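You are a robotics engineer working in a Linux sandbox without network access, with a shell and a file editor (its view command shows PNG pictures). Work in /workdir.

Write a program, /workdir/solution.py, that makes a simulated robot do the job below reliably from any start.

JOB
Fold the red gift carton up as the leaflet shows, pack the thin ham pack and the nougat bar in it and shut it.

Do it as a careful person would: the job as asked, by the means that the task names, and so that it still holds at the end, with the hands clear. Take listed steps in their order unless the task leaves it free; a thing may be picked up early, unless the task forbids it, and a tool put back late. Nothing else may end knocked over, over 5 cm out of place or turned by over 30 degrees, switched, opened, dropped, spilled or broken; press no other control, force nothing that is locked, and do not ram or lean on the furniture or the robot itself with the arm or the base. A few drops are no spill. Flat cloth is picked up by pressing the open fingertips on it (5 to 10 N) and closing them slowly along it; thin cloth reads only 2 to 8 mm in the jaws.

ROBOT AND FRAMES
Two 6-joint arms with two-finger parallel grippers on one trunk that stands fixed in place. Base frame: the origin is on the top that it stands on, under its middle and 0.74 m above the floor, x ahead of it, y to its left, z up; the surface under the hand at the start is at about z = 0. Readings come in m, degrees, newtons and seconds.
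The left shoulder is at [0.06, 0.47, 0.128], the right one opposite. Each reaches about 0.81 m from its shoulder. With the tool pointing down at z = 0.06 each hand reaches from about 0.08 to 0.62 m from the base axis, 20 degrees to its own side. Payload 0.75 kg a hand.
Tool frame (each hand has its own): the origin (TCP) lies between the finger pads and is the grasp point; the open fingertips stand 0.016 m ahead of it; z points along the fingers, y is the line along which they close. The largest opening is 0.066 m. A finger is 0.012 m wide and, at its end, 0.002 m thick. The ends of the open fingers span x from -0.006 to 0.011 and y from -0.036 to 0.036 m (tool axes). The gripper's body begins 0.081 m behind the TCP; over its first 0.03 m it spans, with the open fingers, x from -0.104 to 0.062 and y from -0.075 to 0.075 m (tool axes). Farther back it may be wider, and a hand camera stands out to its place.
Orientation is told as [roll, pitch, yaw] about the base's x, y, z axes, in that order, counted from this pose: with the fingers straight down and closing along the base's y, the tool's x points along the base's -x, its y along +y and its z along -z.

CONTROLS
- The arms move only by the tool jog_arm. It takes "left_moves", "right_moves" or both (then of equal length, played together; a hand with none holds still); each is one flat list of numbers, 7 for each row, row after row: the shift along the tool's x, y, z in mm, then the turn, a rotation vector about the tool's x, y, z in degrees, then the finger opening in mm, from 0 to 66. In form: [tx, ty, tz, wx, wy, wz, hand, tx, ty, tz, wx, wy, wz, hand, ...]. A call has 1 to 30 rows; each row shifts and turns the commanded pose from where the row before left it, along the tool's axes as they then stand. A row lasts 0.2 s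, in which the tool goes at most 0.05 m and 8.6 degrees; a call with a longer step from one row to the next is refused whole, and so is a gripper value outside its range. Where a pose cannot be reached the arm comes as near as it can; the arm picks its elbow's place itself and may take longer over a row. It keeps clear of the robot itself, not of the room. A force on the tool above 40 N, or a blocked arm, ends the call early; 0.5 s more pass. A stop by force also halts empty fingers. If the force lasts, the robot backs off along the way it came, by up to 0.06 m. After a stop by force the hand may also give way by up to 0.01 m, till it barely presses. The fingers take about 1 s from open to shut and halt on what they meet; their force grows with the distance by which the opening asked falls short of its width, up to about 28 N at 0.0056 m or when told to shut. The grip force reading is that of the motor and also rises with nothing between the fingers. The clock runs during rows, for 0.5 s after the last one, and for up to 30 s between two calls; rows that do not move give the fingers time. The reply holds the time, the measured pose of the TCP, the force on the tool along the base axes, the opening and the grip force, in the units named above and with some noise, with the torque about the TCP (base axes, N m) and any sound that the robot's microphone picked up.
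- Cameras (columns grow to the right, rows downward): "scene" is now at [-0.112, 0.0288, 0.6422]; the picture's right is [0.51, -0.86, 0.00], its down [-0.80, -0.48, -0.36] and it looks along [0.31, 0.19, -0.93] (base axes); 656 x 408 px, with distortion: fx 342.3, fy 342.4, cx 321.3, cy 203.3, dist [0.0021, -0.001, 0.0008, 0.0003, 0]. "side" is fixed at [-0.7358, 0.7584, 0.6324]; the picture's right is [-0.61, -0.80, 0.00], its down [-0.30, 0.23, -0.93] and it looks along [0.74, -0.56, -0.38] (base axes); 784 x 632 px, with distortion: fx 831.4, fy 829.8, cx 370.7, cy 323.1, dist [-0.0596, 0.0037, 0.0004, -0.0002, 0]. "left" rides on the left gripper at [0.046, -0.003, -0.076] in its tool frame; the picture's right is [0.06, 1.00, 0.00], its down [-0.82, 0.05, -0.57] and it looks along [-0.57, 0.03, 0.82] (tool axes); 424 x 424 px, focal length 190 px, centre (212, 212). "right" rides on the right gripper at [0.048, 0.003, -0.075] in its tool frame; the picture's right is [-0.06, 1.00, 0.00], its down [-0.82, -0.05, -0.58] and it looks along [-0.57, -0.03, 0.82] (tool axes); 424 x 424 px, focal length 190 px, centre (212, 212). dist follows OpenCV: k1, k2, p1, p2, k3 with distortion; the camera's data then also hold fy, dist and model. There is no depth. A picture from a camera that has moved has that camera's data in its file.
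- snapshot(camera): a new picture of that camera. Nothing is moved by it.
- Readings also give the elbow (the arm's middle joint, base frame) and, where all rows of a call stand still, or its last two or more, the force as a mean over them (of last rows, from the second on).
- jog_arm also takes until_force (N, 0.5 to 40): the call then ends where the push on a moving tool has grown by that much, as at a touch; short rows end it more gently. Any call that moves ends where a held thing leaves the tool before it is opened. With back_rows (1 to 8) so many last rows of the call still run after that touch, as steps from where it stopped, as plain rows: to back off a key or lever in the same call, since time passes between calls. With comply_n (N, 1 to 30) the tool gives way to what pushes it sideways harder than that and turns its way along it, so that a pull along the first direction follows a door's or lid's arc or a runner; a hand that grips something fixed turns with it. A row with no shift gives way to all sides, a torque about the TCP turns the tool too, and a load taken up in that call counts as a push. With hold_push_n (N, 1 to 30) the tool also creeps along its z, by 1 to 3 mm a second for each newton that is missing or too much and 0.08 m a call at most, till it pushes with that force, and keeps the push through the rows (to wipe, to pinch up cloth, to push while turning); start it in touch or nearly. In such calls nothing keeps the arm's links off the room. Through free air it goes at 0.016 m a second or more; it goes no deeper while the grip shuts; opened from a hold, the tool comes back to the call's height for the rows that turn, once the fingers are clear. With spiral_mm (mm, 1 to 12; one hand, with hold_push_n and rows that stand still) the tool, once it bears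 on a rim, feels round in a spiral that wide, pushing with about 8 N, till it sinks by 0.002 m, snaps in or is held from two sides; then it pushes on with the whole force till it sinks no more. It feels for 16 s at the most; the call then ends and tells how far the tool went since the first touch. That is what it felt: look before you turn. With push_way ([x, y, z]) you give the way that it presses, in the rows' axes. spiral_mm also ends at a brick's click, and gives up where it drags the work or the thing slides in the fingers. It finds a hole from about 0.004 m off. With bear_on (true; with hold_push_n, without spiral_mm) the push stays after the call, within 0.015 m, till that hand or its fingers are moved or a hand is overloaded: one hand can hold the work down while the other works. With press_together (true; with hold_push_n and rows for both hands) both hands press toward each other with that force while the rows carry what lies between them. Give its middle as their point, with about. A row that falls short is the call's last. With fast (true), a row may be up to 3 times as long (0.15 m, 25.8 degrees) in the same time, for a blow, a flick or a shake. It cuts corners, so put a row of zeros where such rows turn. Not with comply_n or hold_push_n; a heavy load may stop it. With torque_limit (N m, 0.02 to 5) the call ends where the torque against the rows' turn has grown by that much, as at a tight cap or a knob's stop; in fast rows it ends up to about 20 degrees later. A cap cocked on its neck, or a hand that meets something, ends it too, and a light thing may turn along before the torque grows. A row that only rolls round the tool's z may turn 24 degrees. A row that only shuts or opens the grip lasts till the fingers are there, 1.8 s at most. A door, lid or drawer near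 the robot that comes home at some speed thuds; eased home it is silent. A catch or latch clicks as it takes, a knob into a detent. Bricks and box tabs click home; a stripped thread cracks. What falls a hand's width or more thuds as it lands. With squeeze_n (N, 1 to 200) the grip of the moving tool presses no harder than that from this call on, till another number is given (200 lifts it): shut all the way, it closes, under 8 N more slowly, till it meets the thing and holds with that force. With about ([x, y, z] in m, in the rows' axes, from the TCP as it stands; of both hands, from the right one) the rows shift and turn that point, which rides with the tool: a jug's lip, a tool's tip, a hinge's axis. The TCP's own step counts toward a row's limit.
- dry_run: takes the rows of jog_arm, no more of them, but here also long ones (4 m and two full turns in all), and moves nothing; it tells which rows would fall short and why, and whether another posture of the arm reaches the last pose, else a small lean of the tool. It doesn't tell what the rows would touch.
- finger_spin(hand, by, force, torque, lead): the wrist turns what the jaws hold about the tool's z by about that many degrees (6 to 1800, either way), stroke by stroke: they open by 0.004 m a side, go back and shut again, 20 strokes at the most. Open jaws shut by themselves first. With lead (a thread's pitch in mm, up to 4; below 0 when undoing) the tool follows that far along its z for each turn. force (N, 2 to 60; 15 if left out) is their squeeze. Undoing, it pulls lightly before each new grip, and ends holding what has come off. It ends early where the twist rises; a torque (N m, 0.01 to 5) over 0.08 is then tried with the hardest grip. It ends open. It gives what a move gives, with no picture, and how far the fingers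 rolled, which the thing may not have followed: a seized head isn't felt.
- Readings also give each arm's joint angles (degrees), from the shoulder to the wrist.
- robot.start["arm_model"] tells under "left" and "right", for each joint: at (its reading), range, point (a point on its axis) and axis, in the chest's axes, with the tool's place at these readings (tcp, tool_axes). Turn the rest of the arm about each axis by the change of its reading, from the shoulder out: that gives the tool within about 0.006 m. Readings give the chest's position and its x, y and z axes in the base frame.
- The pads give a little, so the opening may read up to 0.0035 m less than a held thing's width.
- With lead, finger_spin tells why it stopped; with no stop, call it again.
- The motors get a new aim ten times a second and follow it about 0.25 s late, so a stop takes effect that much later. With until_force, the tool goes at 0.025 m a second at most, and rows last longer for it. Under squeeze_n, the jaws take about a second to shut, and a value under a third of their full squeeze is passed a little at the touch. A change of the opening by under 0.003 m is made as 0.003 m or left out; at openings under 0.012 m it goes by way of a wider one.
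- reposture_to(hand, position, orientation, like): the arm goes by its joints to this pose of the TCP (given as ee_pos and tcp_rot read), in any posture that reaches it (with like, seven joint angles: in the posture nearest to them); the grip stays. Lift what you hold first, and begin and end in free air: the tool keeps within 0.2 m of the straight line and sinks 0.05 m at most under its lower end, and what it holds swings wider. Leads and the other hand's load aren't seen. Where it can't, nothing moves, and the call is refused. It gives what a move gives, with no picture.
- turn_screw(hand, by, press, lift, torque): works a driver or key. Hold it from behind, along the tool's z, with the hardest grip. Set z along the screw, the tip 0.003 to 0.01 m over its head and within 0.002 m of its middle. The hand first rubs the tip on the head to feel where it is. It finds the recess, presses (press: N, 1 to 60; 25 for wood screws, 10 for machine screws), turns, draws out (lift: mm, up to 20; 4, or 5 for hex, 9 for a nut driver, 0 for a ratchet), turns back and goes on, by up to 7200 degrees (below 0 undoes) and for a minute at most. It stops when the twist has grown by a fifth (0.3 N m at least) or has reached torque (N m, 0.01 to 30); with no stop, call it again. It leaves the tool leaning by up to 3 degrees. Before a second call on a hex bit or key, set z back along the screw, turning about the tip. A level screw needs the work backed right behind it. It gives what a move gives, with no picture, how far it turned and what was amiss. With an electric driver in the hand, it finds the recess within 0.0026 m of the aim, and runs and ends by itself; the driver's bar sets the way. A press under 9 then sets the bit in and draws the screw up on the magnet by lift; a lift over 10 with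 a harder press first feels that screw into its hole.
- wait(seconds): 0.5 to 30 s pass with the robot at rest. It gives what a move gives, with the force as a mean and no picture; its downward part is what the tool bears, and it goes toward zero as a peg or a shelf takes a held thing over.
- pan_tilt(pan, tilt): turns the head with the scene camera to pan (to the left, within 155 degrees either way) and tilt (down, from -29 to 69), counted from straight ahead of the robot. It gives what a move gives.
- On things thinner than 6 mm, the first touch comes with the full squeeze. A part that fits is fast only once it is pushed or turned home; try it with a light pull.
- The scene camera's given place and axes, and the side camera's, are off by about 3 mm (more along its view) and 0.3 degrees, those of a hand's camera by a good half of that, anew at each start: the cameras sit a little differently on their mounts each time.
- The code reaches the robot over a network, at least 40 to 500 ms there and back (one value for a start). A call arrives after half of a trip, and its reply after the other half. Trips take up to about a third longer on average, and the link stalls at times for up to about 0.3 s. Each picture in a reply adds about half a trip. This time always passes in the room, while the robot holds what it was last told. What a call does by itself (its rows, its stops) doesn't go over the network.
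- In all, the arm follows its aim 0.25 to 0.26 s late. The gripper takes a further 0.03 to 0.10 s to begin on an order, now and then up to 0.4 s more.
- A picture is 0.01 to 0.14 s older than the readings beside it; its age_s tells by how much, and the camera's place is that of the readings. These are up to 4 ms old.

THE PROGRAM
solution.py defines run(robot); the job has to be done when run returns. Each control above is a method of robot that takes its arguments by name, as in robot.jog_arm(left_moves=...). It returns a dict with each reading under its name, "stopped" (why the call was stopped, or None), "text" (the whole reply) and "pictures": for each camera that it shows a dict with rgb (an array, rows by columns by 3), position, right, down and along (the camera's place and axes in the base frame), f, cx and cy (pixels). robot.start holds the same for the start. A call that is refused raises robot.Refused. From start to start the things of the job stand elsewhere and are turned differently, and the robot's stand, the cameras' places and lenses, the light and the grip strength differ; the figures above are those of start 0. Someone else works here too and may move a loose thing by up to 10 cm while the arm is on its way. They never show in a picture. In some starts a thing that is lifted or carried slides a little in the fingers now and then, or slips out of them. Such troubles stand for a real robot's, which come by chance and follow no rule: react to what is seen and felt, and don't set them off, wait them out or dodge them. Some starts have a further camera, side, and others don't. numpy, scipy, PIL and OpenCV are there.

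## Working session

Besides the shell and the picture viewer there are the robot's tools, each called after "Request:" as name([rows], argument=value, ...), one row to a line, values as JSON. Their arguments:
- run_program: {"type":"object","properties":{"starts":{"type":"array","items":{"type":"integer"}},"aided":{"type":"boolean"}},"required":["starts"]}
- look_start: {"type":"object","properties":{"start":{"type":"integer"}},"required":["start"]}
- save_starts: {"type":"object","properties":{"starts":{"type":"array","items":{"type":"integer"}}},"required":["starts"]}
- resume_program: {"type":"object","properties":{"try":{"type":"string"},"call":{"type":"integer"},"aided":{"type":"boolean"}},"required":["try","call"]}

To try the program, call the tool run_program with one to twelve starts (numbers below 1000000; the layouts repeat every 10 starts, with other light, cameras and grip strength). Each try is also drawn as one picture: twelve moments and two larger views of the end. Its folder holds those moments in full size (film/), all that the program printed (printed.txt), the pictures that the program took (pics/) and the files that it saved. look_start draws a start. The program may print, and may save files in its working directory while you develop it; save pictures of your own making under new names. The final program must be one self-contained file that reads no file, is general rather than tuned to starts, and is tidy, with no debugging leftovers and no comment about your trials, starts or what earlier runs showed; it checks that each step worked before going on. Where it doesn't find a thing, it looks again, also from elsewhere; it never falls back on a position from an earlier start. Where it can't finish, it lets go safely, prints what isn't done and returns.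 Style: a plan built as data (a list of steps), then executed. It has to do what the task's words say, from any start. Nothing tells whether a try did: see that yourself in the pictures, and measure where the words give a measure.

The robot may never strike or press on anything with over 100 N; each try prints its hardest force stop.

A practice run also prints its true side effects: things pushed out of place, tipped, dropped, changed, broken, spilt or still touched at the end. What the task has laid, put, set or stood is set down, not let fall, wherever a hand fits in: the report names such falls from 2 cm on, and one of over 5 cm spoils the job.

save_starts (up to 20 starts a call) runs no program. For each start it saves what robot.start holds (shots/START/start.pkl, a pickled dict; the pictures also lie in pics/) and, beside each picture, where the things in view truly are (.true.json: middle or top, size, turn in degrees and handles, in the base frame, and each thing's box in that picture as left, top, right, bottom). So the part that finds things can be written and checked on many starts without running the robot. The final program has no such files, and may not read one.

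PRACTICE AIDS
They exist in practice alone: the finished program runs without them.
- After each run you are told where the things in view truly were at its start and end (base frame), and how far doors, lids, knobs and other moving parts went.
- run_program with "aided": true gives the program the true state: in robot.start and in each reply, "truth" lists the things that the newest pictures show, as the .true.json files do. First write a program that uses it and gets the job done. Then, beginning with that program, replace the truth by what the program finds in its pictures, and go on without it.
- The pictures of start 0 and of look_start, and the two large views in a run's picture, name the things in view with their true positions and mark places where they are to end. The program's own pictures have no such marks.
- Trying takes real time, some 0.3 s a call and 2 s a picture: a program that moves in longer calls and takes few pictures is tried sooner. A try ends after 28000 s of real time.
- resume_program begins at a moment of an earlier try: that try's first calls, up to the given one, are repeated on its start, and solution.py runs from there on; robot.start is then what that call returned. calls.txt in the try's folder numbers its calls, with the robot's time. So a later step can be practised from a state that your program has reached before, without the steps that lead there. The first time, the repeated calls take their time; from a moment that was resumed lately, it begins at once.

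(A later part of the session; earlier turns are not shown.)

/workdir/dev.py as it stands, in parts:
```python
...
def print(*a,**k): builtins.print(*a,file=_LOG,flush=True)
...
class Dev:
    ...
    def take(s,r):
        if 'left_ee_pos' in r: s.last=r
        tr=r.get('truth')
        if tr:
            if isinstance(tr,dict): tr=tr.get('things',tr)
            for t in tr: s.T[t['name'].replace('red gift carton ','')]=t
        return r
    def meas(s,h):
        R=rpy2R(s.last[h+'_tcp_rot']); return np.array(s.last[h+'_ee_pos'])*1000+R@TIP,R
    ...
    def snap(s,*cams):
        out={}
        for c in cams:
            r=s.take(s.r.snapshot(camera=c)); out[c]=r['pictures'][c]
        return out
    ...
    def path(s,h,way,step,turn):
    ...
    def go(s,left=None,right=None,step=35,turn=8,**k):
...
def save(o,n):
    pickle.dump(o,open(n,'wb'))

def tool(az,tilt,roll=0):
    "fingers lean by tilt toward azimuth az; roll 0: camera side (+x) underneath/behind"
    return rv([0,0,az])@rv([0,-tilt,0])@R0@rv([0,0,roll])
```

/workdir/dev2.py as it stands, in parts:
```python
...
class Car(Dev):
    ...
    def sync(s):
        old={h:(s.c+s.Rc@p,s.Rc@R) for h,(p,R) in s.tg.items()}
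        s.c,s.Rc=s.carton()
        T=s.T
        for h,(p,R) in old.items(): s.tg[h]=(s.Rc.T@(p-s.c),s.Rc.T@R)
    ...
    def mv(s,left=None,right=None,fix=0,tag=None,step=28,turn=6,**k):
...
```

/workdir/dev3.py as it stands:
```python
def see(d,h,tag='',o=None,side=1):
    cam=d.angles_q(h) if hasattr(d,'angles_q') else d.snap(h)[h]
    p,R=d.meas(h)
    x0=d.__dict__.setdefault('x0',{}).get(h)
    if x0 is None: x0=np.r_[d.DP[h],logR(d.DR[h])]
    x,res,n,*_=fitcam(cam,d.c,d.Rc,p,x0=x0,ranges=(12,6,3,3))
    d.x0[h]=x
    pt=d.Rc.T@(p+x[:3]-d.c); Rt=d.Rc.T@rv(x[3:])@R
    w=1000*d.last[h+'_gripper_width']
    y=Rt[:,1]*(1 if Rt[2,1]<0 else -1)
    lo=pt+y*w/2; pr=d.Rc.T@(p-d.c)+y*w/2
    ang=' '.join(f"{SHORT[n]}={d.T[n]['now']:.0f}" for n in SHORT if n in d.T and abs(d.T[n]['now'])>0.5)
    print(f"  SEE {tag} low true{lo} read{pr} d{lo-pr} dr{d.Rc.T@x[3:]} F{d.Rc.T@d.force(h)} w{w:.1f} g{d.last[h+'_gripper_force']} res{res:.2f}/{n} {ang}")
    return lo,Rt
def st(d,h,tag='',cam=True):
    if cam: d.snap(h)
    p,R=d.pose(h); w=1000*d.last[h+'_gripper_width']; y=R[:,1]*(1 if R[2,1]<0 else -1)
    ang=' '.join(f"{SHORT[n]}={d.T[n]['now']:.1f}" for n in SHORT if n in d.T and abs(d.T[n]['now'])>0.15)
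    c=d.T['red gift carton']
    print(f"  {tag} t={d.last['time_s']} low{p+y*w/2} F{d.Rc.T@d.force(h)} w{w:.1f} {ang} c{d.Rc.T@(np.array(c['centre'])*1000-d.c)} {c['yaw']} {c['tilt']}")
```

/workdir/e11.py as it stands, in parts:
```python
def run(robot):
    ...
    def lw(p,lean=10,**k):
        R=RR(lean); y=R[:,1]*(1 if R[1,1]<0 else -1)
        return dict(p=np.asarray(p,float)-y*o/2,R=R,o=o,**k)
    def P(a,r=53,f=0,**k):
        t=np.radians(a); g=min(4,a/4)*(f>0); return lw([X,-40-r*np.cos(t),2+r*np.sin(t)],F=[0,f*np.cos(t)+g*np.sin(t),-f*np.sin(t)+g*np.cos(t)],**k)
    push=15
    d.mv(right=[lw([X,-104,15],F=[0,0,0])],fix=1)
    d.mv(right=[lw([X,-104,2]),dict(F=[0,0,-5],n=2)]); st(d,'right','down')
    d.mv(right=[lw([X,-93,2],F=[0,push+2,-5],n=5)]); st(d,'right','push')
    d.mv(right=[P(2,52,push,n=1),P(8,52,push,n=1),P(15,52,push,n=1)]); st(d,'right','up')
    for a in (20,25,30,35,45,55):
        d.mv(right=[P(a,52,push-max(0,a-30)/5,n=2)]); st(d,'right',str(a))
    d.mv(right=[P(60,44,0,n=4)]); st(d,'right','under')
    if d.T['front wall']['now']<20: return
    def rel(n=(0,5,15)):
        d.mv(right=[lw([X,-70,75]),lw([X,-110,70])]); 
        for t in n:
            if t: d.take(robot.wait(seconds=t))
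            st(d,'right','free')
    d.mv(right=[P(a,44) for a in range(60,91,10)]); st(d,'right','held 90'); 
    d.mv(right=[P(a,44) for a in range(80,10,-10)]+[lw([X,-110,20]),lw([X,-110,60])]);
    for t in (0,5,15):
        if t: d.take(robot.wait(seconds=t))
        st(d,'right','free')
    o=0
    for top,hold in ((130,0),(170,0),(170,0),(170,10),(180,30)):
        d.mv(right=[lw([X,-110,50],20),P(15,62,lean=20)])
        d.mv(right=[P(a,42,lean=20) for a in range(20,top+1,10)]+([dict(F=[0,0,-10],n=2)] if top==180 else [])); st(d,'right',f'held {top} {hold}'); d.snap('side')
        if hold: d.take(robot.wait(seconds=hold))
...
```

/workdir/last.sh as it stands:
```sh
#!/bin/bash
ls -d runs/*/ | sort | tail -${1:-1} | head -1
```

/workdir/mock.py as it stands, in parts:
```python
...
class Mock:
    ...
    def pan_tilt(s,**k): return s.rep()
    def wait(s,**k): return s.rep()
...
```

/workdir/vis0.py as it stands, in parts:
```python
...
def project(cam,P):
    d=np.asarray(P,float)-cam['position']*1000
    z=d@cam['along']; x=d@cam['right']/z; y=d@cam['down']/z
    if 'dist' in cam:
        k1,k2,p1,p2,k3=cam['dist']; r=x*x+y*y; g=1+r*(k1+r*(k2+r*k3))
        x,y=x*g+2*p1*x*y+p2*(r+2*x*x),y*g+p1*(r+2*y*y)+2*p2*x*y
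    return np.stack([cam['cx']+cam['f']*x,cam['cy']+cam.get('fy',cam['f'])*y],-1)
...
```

Request:
run_program(starts=[0], aided=true)

```text
start 0: the program ran to its end; ended at 31 s after 28 calls; force stops 0; side effects: gift is still touched; picture: runs/023_start0/film.png
truly, at the start (base frame, m): red gift carton middle [0.316, 0.006, 0.002], turned -80.0 degrees; thin ham pack middle [0.217, 0.285, 0.009], turned -9.0 degrees; red gift carton inside top [0.32, 0.006, 0.003], turned -80.0 degrees; nougat bar middle [0.104, -0.055, 0.008], turned 67.0 degrees; red gift carton right outer wall middle [0.336, -0.105, 0.002], turned to -0.0 degrees (shut 90.0, open 0.0); red gift carton right wall top middle [0.341, -0.135, 0.002], turned to -0.0 degrees (shut 90.0, open 0.0); red gift carton right inner wall middle [0.346, -0.163, 0.002], turned to -0.0 degrees (shut 90.0, open 0.0); red gift carton right back ear middle [0.401, -0.082, 0.002], turned to 0.0 degrees (shut 90.0, open 0.0); red gift carton right front ear middle [0.267, -0.106, 0.002], turned to -0.0 degrees (shut 90.0, open 0.0); red gift carton back wall middle [0.385, 0.018, 0.002], turned to -0.0 degrees (shut 90.0, open 0.0); red gift carton front wall middle [0.247, -0.007, 0.002], turned to 0.0 degrees (shut 90.0, open 0.0); gift box leaflet middle [0.626, 0.24, 0.133], turned -75.0 degrees; red gift carton right lid wing middle [0.469, -0.062, 0.002], turned to 0.0 degrees (shut 90.0, open 0.0); red gift carton lid middle [0.452, 0.03, 0.002], turned to -0.0 degrees (shut 90.0, open 0.0); red gift carton left inner wall middle [0.286, 0.174, 0.002], turned to -0.0 degrees (shut 90.0, open 0.0); red gift carton left lid wing middle [0.435, 0.122, 0.002], turned to 0.0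 degrees (shut 90.0, open 0.0)
truly, at the end (base frame, m): red gift carton middle [0.319, 0.006, 0.002], turned -78.0 degrees; thin ham pack middle [0.217, 0.285, 0.009], turned -9.0 degrees; red gift carton inside top [0.323, 0.006, 0.003], turned -78.0 degrees; nougat bar middle [0.104, -0.055, 0.008], turned 67.0 degrees; red gift carton back wall middle [0.387, 0.02, 0.002], turned to 0.0 degrees (shut 90.0, open 0.0); red gift carton front wall middle [0.251, -0.008, 0.003], turned to 4.2 degrees (shut 90.0, open 0.0); red gift carton right front ear middle [0.272, -0.107, 0.003], turned to 0.0 degrees (shut 90.0, open 0.0); red gift carton right outer wall middle [0.341, -0.105, 0.002], turned to 0.0 degrees (shut 90.0, open 0.0); red gift carton right back ear middle [0.406, -0.08, 0.002], turned to 0.1 degrees (shut 90.0, open 0.0); red gift carton lid middle [0.454, 0.033, 0.002], turned to -0.0 degrees (shut 90.0, open 0.0); red gift carton left back ear middle [0.366, 0.118, 0.002], turned to 0.0 degrees (shut 90.0, open 0.0); red gift carton right wall top middle [0.347, -0.134, 0.002], turned to -0.0 degrees (shut 90.0, open 0.0); red gift carton left outer wall middle [0.296, 0.116, 0.002], turned to 0.0 degrees (shut 90.0, open 0.0); red gift carton left front ear middle [0.232, 0.091, 0.003], turned to 0.0 degrees (shut 90.0, open 0.0); red gift carton right lid wing middle [0.473, -0.058, 0.002], turned to -0.0 degrees (shut 90.0, open 0.0); red gift carton right inner wall middle [0.353, -0.162, 0.002], turned to -0.0 degrees (shut 90.0, open 0.0)
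truly, parts that move: red gift carton right outer wall turns from 90 (shut) to 0 (open) degrees: -0 at the start, -0 to -0 on the way, 0 at the end; red gift carton right wall top turns from 90 (shut) to 0 (open) degrees: -0 at the start, -0 to -0 on the way, -0 at the end; red gift carton right inner wall turns from 90 (shut) to 0 (open) degrees: -0 at the start, -0 to -0 on the way, -0 at the end; red gift carton right back ear turns from 90 (shut) to 0 (open) degrees: 0 at the start, 0 to 0.1 on the way, 0.1 at the end; red gift carton right front ear turns from 90 (shut) to 0 (open) degrees: -0 at the start, -0 to -0 on the way, 0 at the end; red gift carton back wall turns from 90 (shut) to 0 (open) degrees: -0 at the start, -0 to -0 on the way, 0 at the end; red gift carton front wall turns from 90 (shut) to 0 (open) degrees: 0 at the start, 0 to 19.7 on the way, 4.2 at the end; red gift carton right lid wing turns from 90 (shut) to 0 (open) degrees: 0 at the start, 0 to 0 on the way, -0 at the end
```

```bash
cd /workdir; cat $(./last.sh)log.txt | cut -c1-200
```

```text
press t=11.6 | l tg[15. 28.  7.] e[  1.4 -14.1  -4.3] F[ 2.8  1.2 27.2]
  down t=15.6 low[  44.6 -103.6    2.7] F[ 2.7 -0.6 16.6] w39.9  c[0. 0. 2.] -80.0 0
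  push t=17.7 low[ 44.9 -92.2   2.9] F[  5.4 -15.3   9.4] w42.2  c[0. 0. 2.] -80.0 0
  up t=19.4 low[ 45.3 -91.3   8.2] F[  0.2 -12.1  -4.1] w42.2 F=5.9 c[0.2 1.  2. ] -79.0 0
  20 t=21.0 low[ 46.1 -89.9  11.2] F[  1.2 -12.4  -3.7] w42.2 F=9.3 c[0.2 1.  2. ] -79.0 0
  25 t=22.7 low[ 46.6 -88.5  15.5] F[  1.9 -12.1  -4. ] w42.2 F=16.4 c[1.3 1.8 2. ] -79.0 0
  30 t=24.2 low[ 47.2 -86.7  18.7] F[  2.7 -13.4  -4.2] w42.2 F=17.5 c[1.3 1.8 2. ] -79.0 0
  35 t=25.9 low[ 47.3 -85.5  20.6] F[  2.3 -12.7  -4.4] w41.8 F=19.7 c[0.5 3.  2. ] -79.0 0
  45 t=27.4 low[ 57.7 -53.7  31.4] F[-0.1 -0.8 -1.8] w39.9 F=4.2 c[0.5 3.  2. ] -78.0 0
  55 t=29.0 low[ 54.5 -54.1  36.8] F[ 3.2 -3.6 -0.7] w39.9 F=4.2 c[0.5 3.  2. ] -78.0 0
  under t=30.9 low[ 46.5 -57.3  38.7] F[ 4.6 -1.4  0.6] w39.9 F=4.2 c[0.5 3.  2. ] -78.0 0
```

```bash
cd /workdir
python3 - <<'EOF'
s=open('e11.py').read()
s=s.replace("""    d.mv(right=[P(60,44,0,n=4)]); st(d,'right','under')
""","""    d.mv(right=[P(60,44,0,n=4)]); st(d,'right','under')
    if d.T['front wall']['now']<20:
        d.sync()
        d.mv(right=[lw([X,-104,30],35),lw([X,-104,12],35)],fix=1)
        d.mv(right=[lw([X,-104,2],35),dict(F=[0,0,-2],n=2)]); st(d,'right','down')
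        d.mv(right=[lw([X,-88,2],35,F=[0,5,-2],n=5)]); st(d,'right','push')
        for a in (10,20,30,45,60):
            d.mv(right=[P(a,45,2,lean=35,n=2)]); st(d,'right',str(a))
""").replace("for a in (20,25,30,35,45,55):","for a in (25,35,45,55):")
open('e11.py','w').write(s)
EOF
./mk.sh kin.py dev.py dev2.py vis0.py dev3.py e11.py; python3 mock.py
```

```text
mock ok 94 calls 69 s
```

Request:
run_program(starts=[0], aided=true)

```text
start 0: the program ran to its end; ended at 42 s after 39 calls; force stops 0; side effects: gift is still touched; picture: runs/024_start0/film.png
truly, at the start (base frame, m): red gift carton middle [0.316, 0.006, 0.002], turned -80.0 degrees; thin ham pack middle [0.217, 0.285, 0.009], turned -9.0 degrees; red gift carton inside top [0.32, 0.006, 0.003], turned -80.0 degrees; nougat bar middle [0.104, -0.055, 0.008], turned 67.0 degrees; red gift carton right outer wall middle [0.336, -0.105, 0.002], turned to -0.0 degrees (shut 90.0, open 0.0); red gift carton right wall top middle [0.341, -0.135, 0.002], turned to -0.0 degrees (shut 90.0, open 0.0); red gift carton right inner wall middle [0.346, -0.163, 0.002], turned to -0.0 degrees (shut 90.0, open 0.0); red gift carton right back ear middle [0.401, -0.082, 0.002], turned to 0.0 degrees (shut 90.0, open 0.0); red gift carton right front ear middle [0.267, -0.106, 0.002], turned to -0.0 degrees (shut 90.0, open 0.0); red gift carton back wall middle [0.385, 0.018, 0.002], turned to -0.0 degrees (shut 90.0, open 0.0); red gift carton front wall middle [0.247, -0.007, 0.002], turned to 0.0 degrees (shut 90.0, open 0.0); gift box leaflet middle [0.626, 0.24, 0.133], turned -75.0 degrees; red gift carton right lid wing middle [0.469, -0.062, 0.002], turned to 0.0 degrees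 (shut 90.0, open 0.0); red gift carton lid middle [0.452, 0.03, 0.002], turned to -0.0 degrees (shut 90.0, open 0.0); red gift carton left inner wall middle [0.286, 0.174, 0.002], turned to -0.0 degrees (shut 90.0, open 0.0); red gift carton left lid wing middle [0.435, 0.122, 0.002], turned to 0.0 degrees (shut 90.0, open 0.0)
truly, at the end (base frame, m): red gift carton middle [0.321, 0.006, 0.002], turned -78.0 degrees; thin ham pack middle [0.217, 0.285, 0.009], turned -9.0 degrees; red gift carton inside top [0.325, 0.007, 0.003], turned -78.0 degrees; nougat bar middle [0.104, -0.055, 0.008], turned 67.0 degrees; red gift carton back wall middle [0.39, 0.021, 0.002], turned to 0.2 degrees (shut 90.0, open 0.0); red gift carton front wall middle [0.253, -0.009, 0.002], turned to 1.8 degrees (shut 90.0, open 0.0); red gift carton right front ear middle [0.276, -0.107, 0.002], turned to 0.2 degrees (shut 90.0, open 0.0); red gift carton right outer wall middle [0.345, -0.104, 0.002], turned to 0.2 degrees (shut 90.0, open 0.0); red gift carton right back ear middle [0.41, -0.078, 0.002], turned to 0.2 degrees (shut 90.0, open 0.0); red gift carton left back ear middle [0.366, 0.119, 0.002], turned to 0.0 degrees (shut 90.0, open 0.0); red gift carton right wall top middle [0.352, -0.133, 0.002], turned to -0.0 degrees (shut 90.0, open 0.0); red gift carton lid middle [0.456, 0.036, 0.002], turned to -0.1 degrees (shut 90.0, open 0.0); red gift carton left outer wall middle [0.297, 0.116, 0.002], turned to 0.8 degrees (shut 90.0, open 0.0); red gift carton left front ear middle [0.233, 0.09, 0.002], turned to 0.0 degrees (shut 90.0, open 0.0); red gift carton right inner wall middle [0.358, -0.162, 0.002], turned to -0.0 degrees (shut 90.0, open 0.0); red gift carton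 right lid wing middle [0.476, -0.055, 0.002], turned to 0.1 degrees (shut 90.0, open 0.0)
truly, parts that move: red gift carton right outer wall turns from 90 (shut) to 0 (open) degrees: -0 at the start, -0 to 0.2 on the way, 0.2 at the end; red gift carton right wall top turns from 90 (shut) to 0 (open) degrees: -0 at the start, -0 to -0 on the way, -0 at the end; red gift carton right inner wall turns from 90 (shut) to 0 (open) degrees: -0 at the start, -0 to -0 on the way, -0 at the end; red gift carton right back ear turns from 90 (shut) to 0 (open) degrees: 0 at the start, 0 to 0.2 on the way, 0.2 at the end; red gift carton right front ear turns from 90 (shut) to 0 (open) degrees: -0 at the start, -0 to 0.2 on the way, 0.2 at the end; red gift carton back wall turns from 90 (shut) to 0 (open) degrees: -0 at the start, -0 to 0.2 on the way, 0.2 at the end; red gift carton front wall turns from 90 (shut) to 0 (open) degrees: 0 at the start, 0 to 14.5 on the way, 1.8 at the end; red gift carton right lid wing turns from 90 (shut) to 0 (open) degrees: 0 at the start, 0 to 0.1 on the way, 0.1 at the end
```

```bash
cd /workdir; cat $(./last.sh)log.txt | cut -c1-200
```

```text
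press t=10.7 | l tg[15. 28.  7.] e[  1.9 -14.4  -4.1] F[ 2.1  1.  26.5]
  down t=14.6 low[  46.  -103.7    2.8] F[-0.8  0.  13.3] w39.9  c[0. 0. 2.] -80.0 0
  push t=16.7 low[ 48.1 -92.    2.9] F[  2.8 -14.6   6. ] w42.2  c[0. 0. 2.] -80.0 0
  up t=18.5 low[ 50.4 -86.9  10.9] F[  2.1 -11.6  -5.3] w41.8 F=8.5 B=0.2 Lo=0.8 Rfe=0.2 Rbe=0.2 Ro=0.2 c[0.5 3.  2. ] -78.0 0
  25 t=20.1 low[ 51.9 -84.1  16.4] F[ 2.1 -9.9 -3.5] w41.8 B=0.2 Lo=0.8 Rfe=0.2 Rbe=0.2 Ro=0.2 c[0.9 4.9 2. ] -78.0 0
  35 t=21.8 low[ 63.  -54.5  29.6] F[ 0.3 -0.2 -2.4] w39.9 B=0.2 Lo=0.8 Rfe=0.2 Rbe=0.2 Ro=0.2 c[0.9 4.9 2. ] -78.0 0
  45 t=23.4 low[ 60.6 -55.4  34.2] F[ 0.1 -0.  -1.5] w39.9 B=0.2 Lo=0.8 Rfe=0.2 Rbe=0.2 Ro=0.2 c[0.9 4.9 2. ] -78.0 0
  55 t=25.0 low[ 57.1 -53.2  40.6] F[ 3.7 -3.1 -1.2] w39.9 B=0.2 Lo=0.8 Rfe=0.2 Rbe=0.2 Ro=0.2 c[0.9 4.9 2. ] -78.0 0
  under t=26.9 low[ 50.9 -55.2  39.5] F[ 3.4 -2.5  1. ] w39.9 B=0.2 Lo=0.8 Rfe=0.2 Rbe=0.2 Ro=0.2 c[0.9 4.9 2. ] -78.0 0
  down t=31.7 low[  44.3 -103.6    4.6] F[ 2.6 -2.4 10.6] w39.5 B=0.2 Lo=0.8 Rfe=0.2 Rbe=0.2 Ro=0.2 c[0. 0. 2.] -78.0 0
  push t=33.8 low[ 40.1 -91.8   4.6] F[ 3.  -8.5  8.7] w40.3 B=0.2 Lo=0.8 Rfe=0.2 Rbe=0.2 Ro=0.2 c[0. 0. 2.] -78.0 0
  10 t=35.3 low[ 40.  -91.3   6.2] F[-1.5 -6.2 -2.7] w41.0 F=2.1 B=0.2 Lo=0.8 Rfe=0.2 Rbe=0.2 Ro=0.2 c[0. 0. 2.] -78.0 0
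  20 t=36.9 low[ 47.9 -72.5  19.1] F[ 0.   0.1 -2. ] w39.9 F=1.9 B=0.2 Lo=0.8 Rfe=0.2 Rbe=0.2 Ro=0.2 c[0. 0. 2.] -78.0 0
  30 t=38.5 low[ 48.3 -71.   25.5] F[ 0.1 -0.4 -2.2] w39.9 F=1.9 B=0.2 Lo=0.8 Rfe=0.2 Rbe=0.2 Ro=0.2 c[0. 0. 2.] -78.0 0
  45 t=40.1 low[ 48.5 -62.1  34.1] F[ 0.2 -1.4 -2.3] w39.9 F=1.8 B=0.2 Lo=0.8 Rfe=0.2 Rbe=0.2 Ro=0.2 c[0. 0. 2.] -78.0 0
  60 t=41.6 low[ 49.1 -53.   40.9] F[ 0.7 -0.  -1.5] w39.9 F=1.8 B=0.2 Lo=0.8 Rfe=0.2 Rbe=0.2 Ro=0.2 c[0. 0. 2.] -78.0 0
```

```bash
cd /workdir; cat > e12.py <<'EOF'
def run(robot):
    d=Car(robot); d.take(robot.pan_tilt(pan=0,tilt=58)); d.verb=False
    L=tool(0,55); o=30; Y=-66; E='right front ear'
    d.mv(left=[([-60,Y,120],L,0)],right=[([135,Y,120],tool(180,10,90),o)])
    d.mv(left=[([0,Y,20],)],fix=2)
    d.mv(left=[([0,Y,7],),dict(F=[4,0,-22],n=3)],tag='press')
    def lw(p,lean=10,**k):
        R=tool(180,lean,90); y=R[:,1]*(1 if (R[0,1]>0) else -1)
        return dict(p=np.asarray(p,float)-y*o/2,R=R,o=o,**k)
    def P(a,r=40,f=0,**k):
        t=np.radians(a); g=min(2,a/8)*(f>0); return lw([81.5+r*np.cos(t),Y,2+r*np.sin(t)],F=[-f*np.cos(t)-g*np.sin(t),0,-f*np.sin(t)*.5+g*np.cos(t)],**k)
    push=8
    d.mv(right=[lw([131,Y,15])],fix=1)
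    d.mv(right=[lw([131,Y,2]),dict(F=[0,0,-5],n=2)]); st(d,'right','down')
    d.mv(right=[lw([121,Y,2],F=[-push-3,0,-5],n=5)]); st(d,'right','push')
    d.mv(right=[P(3,40,push,n=1),P(20,40,push,n=2)]); st(d,'right','up')
    for a in (30,40,50,60):
        d.mv(right=[P(a,40,push-max(0,a-30)/10,n=2)]); st(d,'right',str(a))
    d.mv(right=[P(65,30,0,n=4)]); st(d,'right','under')
    if d.T[E]['now']<20: return
    d.mv(right=[P(a,30) for a in range(60,91,10)]); st(d,'right','held 90'); 
    d.mv(right=[P(a,32) for a in range(80,10,-10)]+[lw([140,Y,15]),lw([140,Y,50])]);
    for t in (0,5,15):
        if t: d.take(robot.wait(seconds=t))
        st(d,'right','free')
    o=0
    for top,hold in ((130,0),(170,0),(170,0),(170,10),(180,30)):
        d.mv(right=[lw([140,Y,30],20),P(12,50,lean=20)])
        d.mv(right=[P(a,32,lean=20) for a in range(15,top+1,10)]+([dict(F=[0,0,-10],n=2)] if top==180 else [])); st(d,'right',f'held {top} {hold}'); d.snap('side')
        if hold: d.take(robot.wait(seconds=hold))
        d.mv(right=[dict(F=[0,0,0],n=1)]+[P(a,32,lean=20) for a in range(top,15,-15)]+[P(12,50,lean=20)])
        for t in (0,3,7,20):
            if t: d.take(robot.wait(seconds=t))
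            st(d,'right','free')
EOF
sed -i 's/    if cam: d.snap(h)/    if cam: d.snap(h,"side")/' dev3.py
./mk.sh kin.py dev.py dev2.py vis0.py dev3.py e12.py; python3 mock.py
```

```text
mock ok 131 calls 67 s
```

Request:
run_program(starts=[0], aided=true)

```text
start 0: the program ran to its end; ended at 327 s after 131 calls; force stops 0; side effects: gift front is still touched; picture: runs/025_start0/film.png
truly, at the start (base frame, m): red gift carton middle [0.316, 0.006, 0.002], turned -80.0 degrees; thin ham pack middle [0.217, 0.285, 0.009], turned -9.0 degrees; red gift carton inside top [0.32, 0.006, 0.003], turned -80.0 degrees; nougat bar middle [0.104, -0.055, 0.008], turned 67.0 degrees; red gift carton right outer wall middle [0.336, -0.105, 0.002], turned to -0.0 degrees (shut 90.0, open 0.0); red gift carton right wall top middle [0.341, -0.135, 0.002], turned to -0.0 degrees (shut 90.0, open 0.0); red gift carton right inner wall middle [0.346, -0.163, 0.002], turned to -0.0 degrees (shut 90.0, open 0.0); red gift carton right back ear middle [0.401, -0.082, 0.002], turned to 0.0 degrees (shut 90.0, open 0.0); red gift carton right front ear middle [0.267, -0.106, 0.002], turned to -0.0 degrees (shut 90.0, open 0.0); red gift carton back wall middle [0.385, 0.018, 0.002], turned to -0.0 degrees (shut 90.0, open 0.0); red gift carton front wall middle [0.247, -0.007, 0.002], turned to 0.0 degrees (shut 90.0, open 0.0); gift box leaflet middle [0.626, 0.24, 0.133], turned -75.0 degrees; red gift carton right lid wing middle [0.469, -0.062, 0.002], turned to 0.0 degrees (shut 90.0, open 0.0); red gift carton lid middle [0.452, 0.03, 0.002], turned to -0.0 degrees (shut 90.0, open 0.0); red gift carton left inner wall middle [0.286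, 0.174, 0.002], turned to -0.0 degrees (shut 90.0, open 0.0); red gift carton left lid wing middle [0.435, 0.122, 0.002], turned to 0.0 degrees (shut 90.0, open 0.0)
truly, at the end (base frame, m): red gift carton middle [0.316, 0.007, 0.002], turned -80.0 degrees; thin ham pack middle [0.217, 0.285, 0.009], turned -9.0 degrees; red gift carton inside top [0.32, 0.008, 0.003], turned -80.0 degrees; nougat bar middle [0.104, -0.055, 0.008], turned 67.0 degrees; red gift carton front wall middle [0.247, -0.006, 0.002], turned to 0.1 degrees (shut 90.0, open 0.0); red gift carton right front ear middle [0.263, -0.082, 0.019], turned to 103.6 degrees (shut 90.0, open 0.0); red gift carton right wall top middle [0.342, -0.133, 0.002], turned to -0.0 degrees (shut 90.0, open 0.0); red gift carton right outer wall middle [0.336, -0.104, 0.002], turned to 0.1 degrees (shut 90.0, open 0.0); red gift carton right inner wall middle [0.347, -0.162, 0.002], turned to -0.0 degrees (shut 90.0, open 0.0); red gift carton left front ear middle [0.231, 0.094, 0.002], turned to 0.1 degrees (shut 90.0, open 0.0); red gift carton left outer wall middle [0.296, 0.118, 0.002], turned to 0.1 degrees (shut 90.0, open 0.0); red gift carton back wall middle [0.385, 0.02, 0.002], turned to -0.1 degrees (shut 90.0, open 0.0); red gift carton right back ear middle [0.401, -0.08, 0.002], turned to -0.0 degrees (shut 90.0, open 0.0); red gift carton left wall top middle [0.29, 0.147, 0.002], turned to -0.0 degrees (shut 90.0, open 0.0); red gift carton left back ear middle [0.365, 0.118, 0.002], turned to -0.0 degrees (shut 90.0, open 0.0); red gift carton left inner wall middle [0.285, 0.175, 0.002], turned to -0.0 degrees (shut 90.0, open 0.0)
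truly, parts that move: red gift carton right outer wall turns from 90 (shut) to 0 (open) degrees: -0 at the start, -0 to 0.1 on the way, 0.1 at the end; red gift carton right wall top turns from 90 (shut) to 0 (open) degrees: -0 at the start, -0 to -0 on the way, -0 at the end; red gift carton right inner wall turns from 90 (shut) to 0 (open) degrees: -0 at the start, -0 to -0 on the way, -0 at the end; red gift carton right back ear turns from 90 (shut) to 0 (open) degrees: 0 at the start, 0 to 0 on the way, -0 at the end; red gift carton right front ear turns from 90 (shut) to 0 (open) degrees: -0 at the start, -0 to 172 on the way, 103.6 at the end; red gift carton back wall turns from 90 (shut) to 0 (open) degrees: -0 at the start, -0.1 to -0 on the way, -0.1 at the end; red gift carton front wall turns from 90 (shut) to 0 (open) degrees: 0 at the start, 0 to 0.1 on the way, 0.1 at the end; red gift carton right lid wing turns from 90 (shut) to 0 (open) degrees: 0 at the start, 0 to 0 on the way, 0 at the end
```

```bash
cd /workdir; cat $(./last.sh)log.txt | cut -c1-130
```

```text
press t=11.1 | l tg[  0. -66.   7.] e[-1.7  0.5 -2.8] F[ 1.  -1.3 21.5]
  down t=15.0 low[129.3 -66.7   2. ] F[ 1.1 -1.2 13.4] w30.0  c[0. 0. 2.] -80.0 0
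  push t=17.7 low[121.8 -66.3   1.9] F[14.2 -4.9 12.3] w31.9  c[0. 0. 2.] -80.0 0
  up t=19.9 low[120.6 -66.1  10.7] F[ 7.3 -2.5 -2.9] w31.5 Rfe=13.5 c[0. 0. 2.] -80.0 0
  30 t=21.8 low[118.3 -65.9  18.5] F[ 9.6 -1.6  0.3] w31.5 Rfe=25.2 c[0. 0. 2.] -80.0 0
  40 t=23.8 low[112.9 -66.1  26.8] F[ 9.  -1.5  2.6] w31.2 Rfe=42.1 c[0. 0. 2.] -80.0 0
  50 t=25.8 low[106.1 -65.7  33.6] F[ 9.9 -4.   7.1] w31.2 Rfe=54.2 c[0. 0. 2.] -80.0 0
  60 t=27.7 low[ 97.5 -66.   38.6] F[ 7.5 -3.4  6.9] w30.4 Rfe=69.0 c[0. 0. 2.] -80.0 0
  under t=30.1 low[ 87.8 -65.8  41.5] F[ 5.2 -5.2 18.8] w30.0 Rfe=84.2 c[0. 0. 2.] -80.0 0
  held 90 t=32.4 low[ 71.2 -66.1  40.4] F[ 0.3 -1.7  9.9] w29.3 Rfe=107.9 c[0. 0. 2.] -80.0 0
  free t=36.1 low[140.5 -67.   46.3] F[ 0.2 -0.3 -2.6] w30.0 Rfe=43.1 c[0. 0. 2.] -80.0 0
  free t=42.7 low[140.  -65.9  48. ] F[-0.5 -0.1 -2.3] w30.0 Rfe=43.2 c[0. 0. 2.] -80.0 0
  free t=59.2 low[139.5 -64.1  50.9] F[-0.8  0.  -0.9] w30.0 Rfe=43.2 c[0. 0. 2.] -80.0 0
  held 130 0 t=64.5 low[ 64.9 -65.2  25.5] F[ 4.1 -2.6  1.1] w0.0 Rfe=130.9 c[0. 0. 2.] -80.0 0
  free t=68.4 low[128.4 -67.1   7.4] F[-2.6  1.9 -1. ] w0.0 Rfe=70.9 c[0. 0. 2.] -80.0 0
  free t=72.9 low[129.  -67.3   7.3] F[-2.4  2.9 -0.7] w0.0 Rfe=70.9 c[0. 0. 2.] -80.0 0
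  free t=81.5 low[129.6 -67.6   7.6] F[-1.5  0.9 -0.9] w0.0 Rfe=70.9 c[0. 0. 2.] -80.0 0
  free t=103.0 low[130.2 -67.2   8.8] F[-0.5  0.9 -1.4] w0.0 Rfe=70.9 c[0. 0. 2.] -80.0 0
  held 170 0 t=109.0 low[ 50.  -65.2   9.1] F[ 4.  -2.2  1.7] w0.0 Rfe=171.7 c[0. 0. 2.] -80.0 0
  free t=113.5 low[128.5 -65.1   9. ] F[-3.   3.6 -0.8] w0.0 Rfe=94.8 c[0. 0. 2.] -80.0 0
  free t=118.0 low[129.  -65.7   9.5] F[-2.3  3.1 -1.4] w0.0 Rfe=94.8 c[0. 0. 2.] -80.0 0
  free t=126.7 low[129.8 -66.    9.9] F[-2.5  1.5 -0.6] w0.0 Rfe=94.8 c[0. 0. 2.] -80.0 0
  free t=148.2 low[130.3 -65.8  11.1] F[-0.5  1.3 -0.9] w0.0 Rfe=94.8 c[0. 0. 2.] -80.0 0
  held 170 0 t=154.1 low[ 50.8 -65.3   8.7] F[ 4.  -2.6  2.3] w0.0 Rfe=172.0 c[0. 0. 2.] -80.0 0
  free t=158.7 low[130.6 -65.5   9.3] F[-3.2  2.9 -1.4] w0.0 Rfe=100.0 c[0. 0. 2.] -80.0 0
  free t=163.3 low[131.2 -66.5   9.8] F[-2.4  1.8 -0.7] w0.0 Rfe=100.0 c[0. 0. 2.] -80.0 0
  free t=171.8 low[132.  -66.8  10.1] F[-2.   1.1 -1. ] w0.0 Rfe=100.0 c[0. 0. 2.] -80.0 0
  free t=193.4 low[132.6 -66.5  11.2] F[-1.   1.1  0. ] w0.0 Rfe=100.0 c[0. 0. 2.] -80.0 0
  held 170 10 t=199.2 low[ 50.6 -65.    9. ] F[ 3.6 -2.8  0.9] w0.0 Rfe=172.0 c[0. 0. 2.] -80.0 0
  free t=214.8 low[130.6 -66.    9.8] F[-1.4  2.1 -1.3] w0.0 Rfe=103.5 c[0. 0. 2.] -80.0 0
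  free t=219.4 low[131.5 -66.    9.9] F[-2.2  2.3 -1.2] w0.0 Rfe=103.5 c[0. 0. 2.] -80.0 0
  free t=227.9 low[131.8 -66.4  10.2] F[-1.7  1.  -1.6] w0.0 Rfe=103.4 c[0. 0. 2.] -80.0 0
  free t=249.5 low[132.4 -66.7  11.3] F[-1.4  0.2 -0.5] w0.0 Rfe=103.4 c[0. 0. 2.] -80.0 0
  held 180 30 t=256.0 low[ 50.3 -64.9   8.5] F[11.4 -4.9 22.7] w0.0 Rfe=172.0 c[0. 0. 2.] -80.0 0
  free t=291.4 low[127.9 -65.4   9. ] F[-3.3  2.  -2.4] w0.0 Rfe=103.6 c[-1.   0.2  2. ] -80.0 0
  free t=295.9 low[128.5 -66.1   9. ] F[-1.9  2.4 -1.5] w0.0 Rfe=103.6 c[-1.   0.2  2. ] -80.0 0
  free t=304.4 low[129.1 -66.1   9.4] F[-1.5  1.8 -1.2] w0.0 Rfe=103.6 c[-1.   0.2  2. ] -80.0 0
  free t=325.9 low[129.8 -65.8  10.4] F[-1.1  0.7 -0.9] w0.0 Rfe=103.6 c[-1.   0.2  2. ] -80.0 0
```

```bash
cd /workdir
cat > e13.py <<'EOF'
def run(robot):
    d=Dev(robot); d.take(robot.pan_tilt(pan=0,tilt=58))
    out=[]
    d.go(left=[([330,380,260],)])
    for o in (0,40):
      for roll in (0,45,90,135):
        R=tool(90,90,roll)
        d.go(right=[([110,50,370],R,o),(None,None,None,6)])
        p=d.snap('scene')['scene']; out.append((o,roll,d.meas('right'),p))
    save(out,'hand.pkl')
EOF
./mk.sh kin.py dev.py dev2.py vis0.py dev3.py e13.py; python3 mock.py
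```

```text
mock ok 18 calls 30 s
```

Request:
run_program(starts=[0], aided=true)

```text
start 0: the program ran to its end; ended at 34 s after 18 calls; force stops 0; side effects: none; picture: runs/026_start0/film.png
truly, at the start (base frame, m): red gift carton middle [0.316, 0.006, 0.002], turned -80.0 degrees; thin ham pack middle [0.217, 0.285, 0.009], turned -9.0 degrees; red gift carton inside top [0.32, 0.006, 0.003], turned -80.0 degrees; nougat bar middle [0.104, -0.055, 0.008], turned 67.0 degrees; red gift carton right outer wall middle [0.336, -0.105, 0.002], turned to -0.0 degrees (shut 90.0, open 0.0); red gift carton right wall top middle [0.341, -0.135, 0.002], turned to -0.0 degrees (shut 90.0, open 0.0); red gift carton right inner wall middle [0.346, -0.163, 0.002], turned to -0.0 degrees (shut 90.0, open 0.0); red gift carton right back ear middle [0.401, -0.082, 0.002], turned to 0.0 degrees (shut 90.0, open 0.0); red gift carton right front ear middle [0.267, -0.106, 0.002], turned to -0.0 degrees (shut 90.0, open 0.0); red gift carton back wall middle [0.385, 0.018, 0.002], turned to -0.0 degrees (shut 90.0, open 0.0); red gift carton front wall middle [0.247, -0.007, 0.002], turned to 0.0 degrees (shut 90.0, open 0.0); gift box leaflet middle [0.626, 0.24, 0.133], turned -75.0 degrees; red gift carton right lid wing middle [0.469, -0.062, 0.002], turned to 0.0 degrees (shut 90.0, open 0.0); red gift carton lid middle [0.452, 0.03, 0.002], turned to -0.0 degrees (shut 90.0, open 0.0); red gift carton left inner wall middle [0.286, 0.174, 0.002], turned to -0.0 degrees (shut 90.0, open 0.0); red gift carton left lid wing middle [0.435, 0.122, 0.002], turned to 0.0 degrees (shut 90.0, open 0.0)
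truly, at the end (base frame, m): red gift carton middle [0.316, 0.006, 0.002], turned -80.0 degrees; thin ham pack middle [0.217, 0.285, 0.009], turned -9.0 degrees; red gift carton inside top [0.32, 0.006, 0.003], turned -80.0 degrees; nougat bar middle [0.104, -0.055, 0.008], turned 67.0 degrees; red gift carton left inner wall middle [0.286, 0.174, 0.002], turned to -0.0 degrees (shut 90.0, open 0.0); red gift carton left wall top middle [0.291, 0.146, 0.002], turned to -0.0 degrees (shut 90.0, open 0.0); red gift carton front wall middle [0.247, -0.007, 0.002], turned to 0.0 degrees (shut 90.0, open 0.0); red gift carton left front ear middle [0.231, 0.093, 0.002], turned to -0.0 degrees (shut 90.0, open 0.0); gift box leaflet middle [0.626, 0.24, 0.133], turned -75.0 degrees; red gift carton left back ear middle [0.365, 0.117, 0.002], turned to 0.0 degrees (shut 90.0, open 0.0); red gift carton left outer wall middle [0.296, 0.116, 0.002], turned to -0.0 degrees (shut 90.0, open 0.0); red gift carton right front ear middle [0.267, -0.106, 0.002], turned to -0.0 degrees (shut 90.0, open 0.0); red gift carton left lid wing middle [0.435, 0.122, 0.002], turned to 0.0 degrees (shut 90.0, open 0.0); red gift carton right outer wall middle [0.336, -0.105, 0.002], turned to -0.0 degrees (shut 90.0, open 0.0); red gift carton back wall middle [0.385, 0.018, 0.002], turned to -0.0 degrees (shut 90.0, open 0.0); red gift carton right wall top middle [0.341, -0.135, 0.002], turned to -0.0 degrees (shut 90.0, open 0.0)
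truly, parts that move: red gift carton right outer wall turns from 90 (shut) to 0 (open) degrees: -0 at the start, -0 to -0 on the way, -0 at the end; red gift carton right wall top turns from 90 (shut) to 0 (open) degrees: -0 at the start, -0 to -0 on the way, -0 at the end; red gift carton right inner wall turns from 90 (shut) to 0 (open) degrees: -0 at the start, -0 to -0 on the way, -0 at the end; red gift carton right back ear turns from 90 (shut) to 0 (open) degrees: 0 at the start, 0 to 0 on the way, 0 at the end; red gift carton right front ear turns from 90 (shut) to 0 (open) degrees: -0 at the start, -0 to -0 on the way, -0 at the end; red gift carton back wall turns from 90 (shut) to 0 (open) degrees: -0 at the start, -0 to -0 on the way, -0 at the end; red gift carton front wall turns from 90 (shut) to 0 (open) degrees: 0 at the start, 0 to 0 on the way, 0 at the end; red gift carton right lid wing turns from 90 (shut) to 0 (open) degrees: 0 at the start, 0 to 0 on the way, 0 at the end
```

```bash
cd /workdir; cat > /tmp/h.py <<'EOF'
import sys; sys.path.insert(0,'/workdir')
import pickle,numpy as np,cv2
from vis0 import project
D=pickle.load(open('runs/026_start0/hand.pkl','rb'))
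ims=[]
for k in (0,2,4,6):
    o,roll,(p,R),cam=D[k]
    tcp=p-R@[3,0,16]+[2,2,2]
    v=R.T@(cam['position']*1000-tcp); print(o,roll,'cam in tool',v)
    ax=0 if abs(v[0])<abs(v[1]) else 1
    A,Z=np.meshgrid(np.arange(-120,120,.4),np.arange(-200,30,.4))
    P=np.zeros(A.shape+(3,)); P[...,ax]=A; P[...,2]=Z
    uv=project(cam,P@R.T+tcp).astype(np.float32)
    im=cv2.remap(cam['rgb'],uv[...,0],uv[...,1],cv2.INTER_CUBIC)[...,::-1].copy()
    im=(255*(im/255.)**.6).astype(np.uint8)
    for a in range(-120,120,20):
        x=int((a+120)/.4); cv2.line(im,(x,0),(x,8),(0,0,255),1); cv2.putText(im,str(a),(x-10,20),0,.35,(0,0,255),1)
        for z in range(-200,30,20): cv2.circle(im,(x,int((z+200)/.4)),1,(0,255,255),-1)
    for z in range(-180,30,20): cv2.putText(im,str(z),(0,int((z+200)/.4)+4),0,.35,(0,0,255),1)
    cv2.putText(im,'xy'[ax],(560,560),0,1,(0,0,255),2)
    ims.append(im)
cv2.imwrite('v/a.png',np.vstack([np.hstack(ims[:2]),np.hstack(ims[2:])]))
EOF
python3 /tmp/h.py
```

```text
0 0 cam in tool [-245.23817896  266.57021151 -108.27782746]
0 90 cam in tool [ 263.72853619  252.41430484 -103.09906844]
40 0 cam in tool [-252.71000622  268.10556535 -108.45274817]
40 90 cam in tool [ 265.60293674  252.20628028 -100.50936366]
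```

View /workdir/v/a.png

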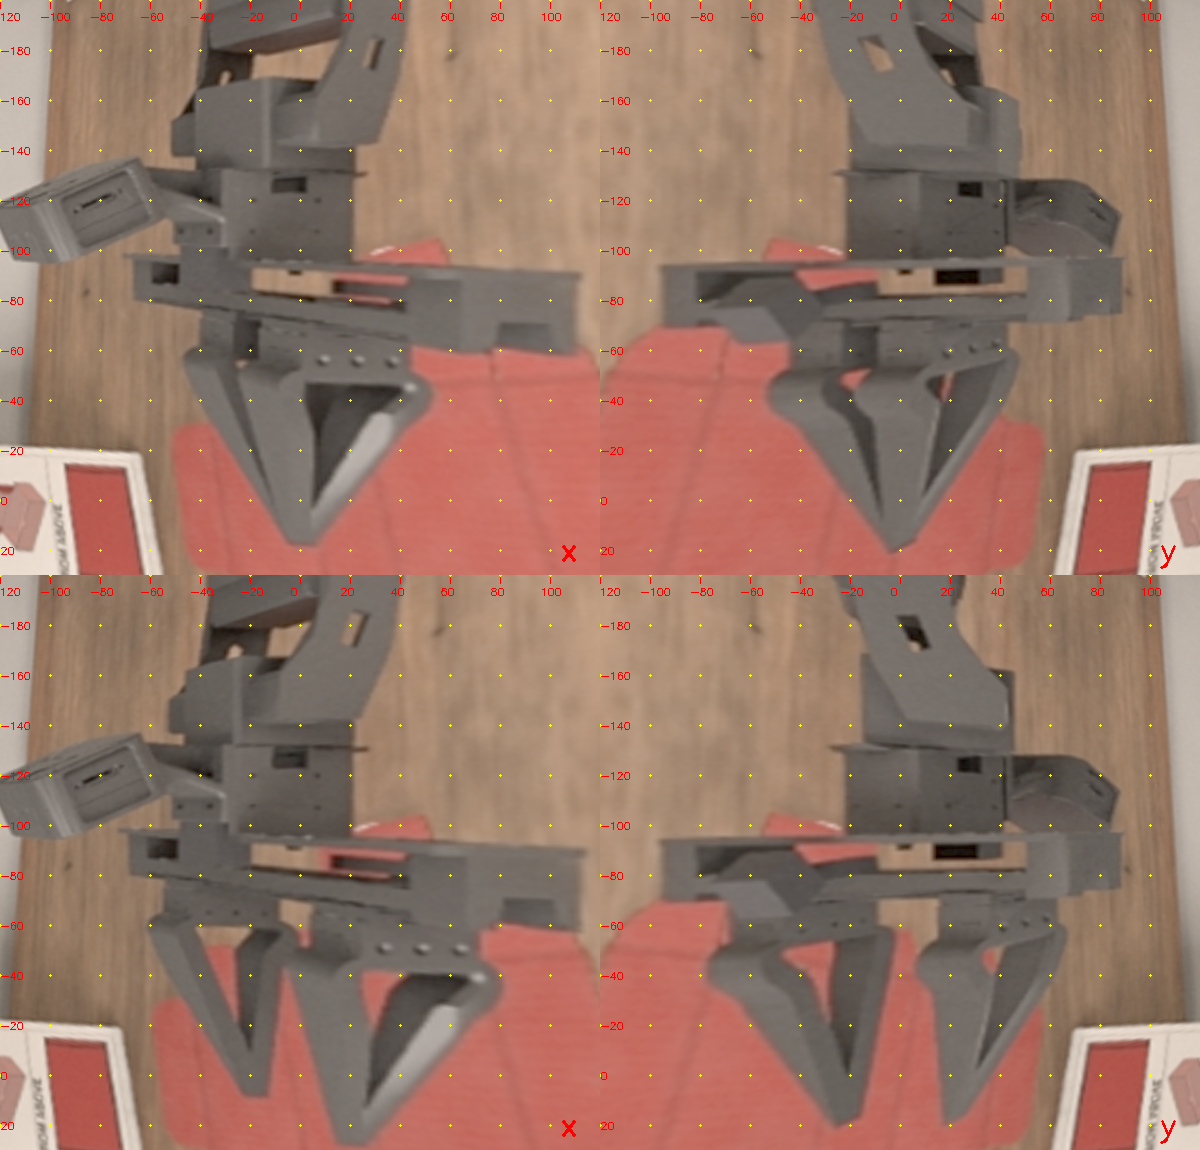

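```bash
cd /workdir; sed -i 's/for k in (0,2,4,6)/for k in (1,3,5,7)/' /tmp/h.py; python3 /tmp/h.py
```

```text
0 45 cam in tool [  12.89155073  362.0926697  -103.71213269]
0 135 cam in tool [ 368.18259118   -5.41604788 -102.13645763]
40 45 cam in tool [   5.4536618   366.78651929 -104.59697339]
40 135 cam in tool [ 368.11678813   -6.95356701 -100.15871507]
```

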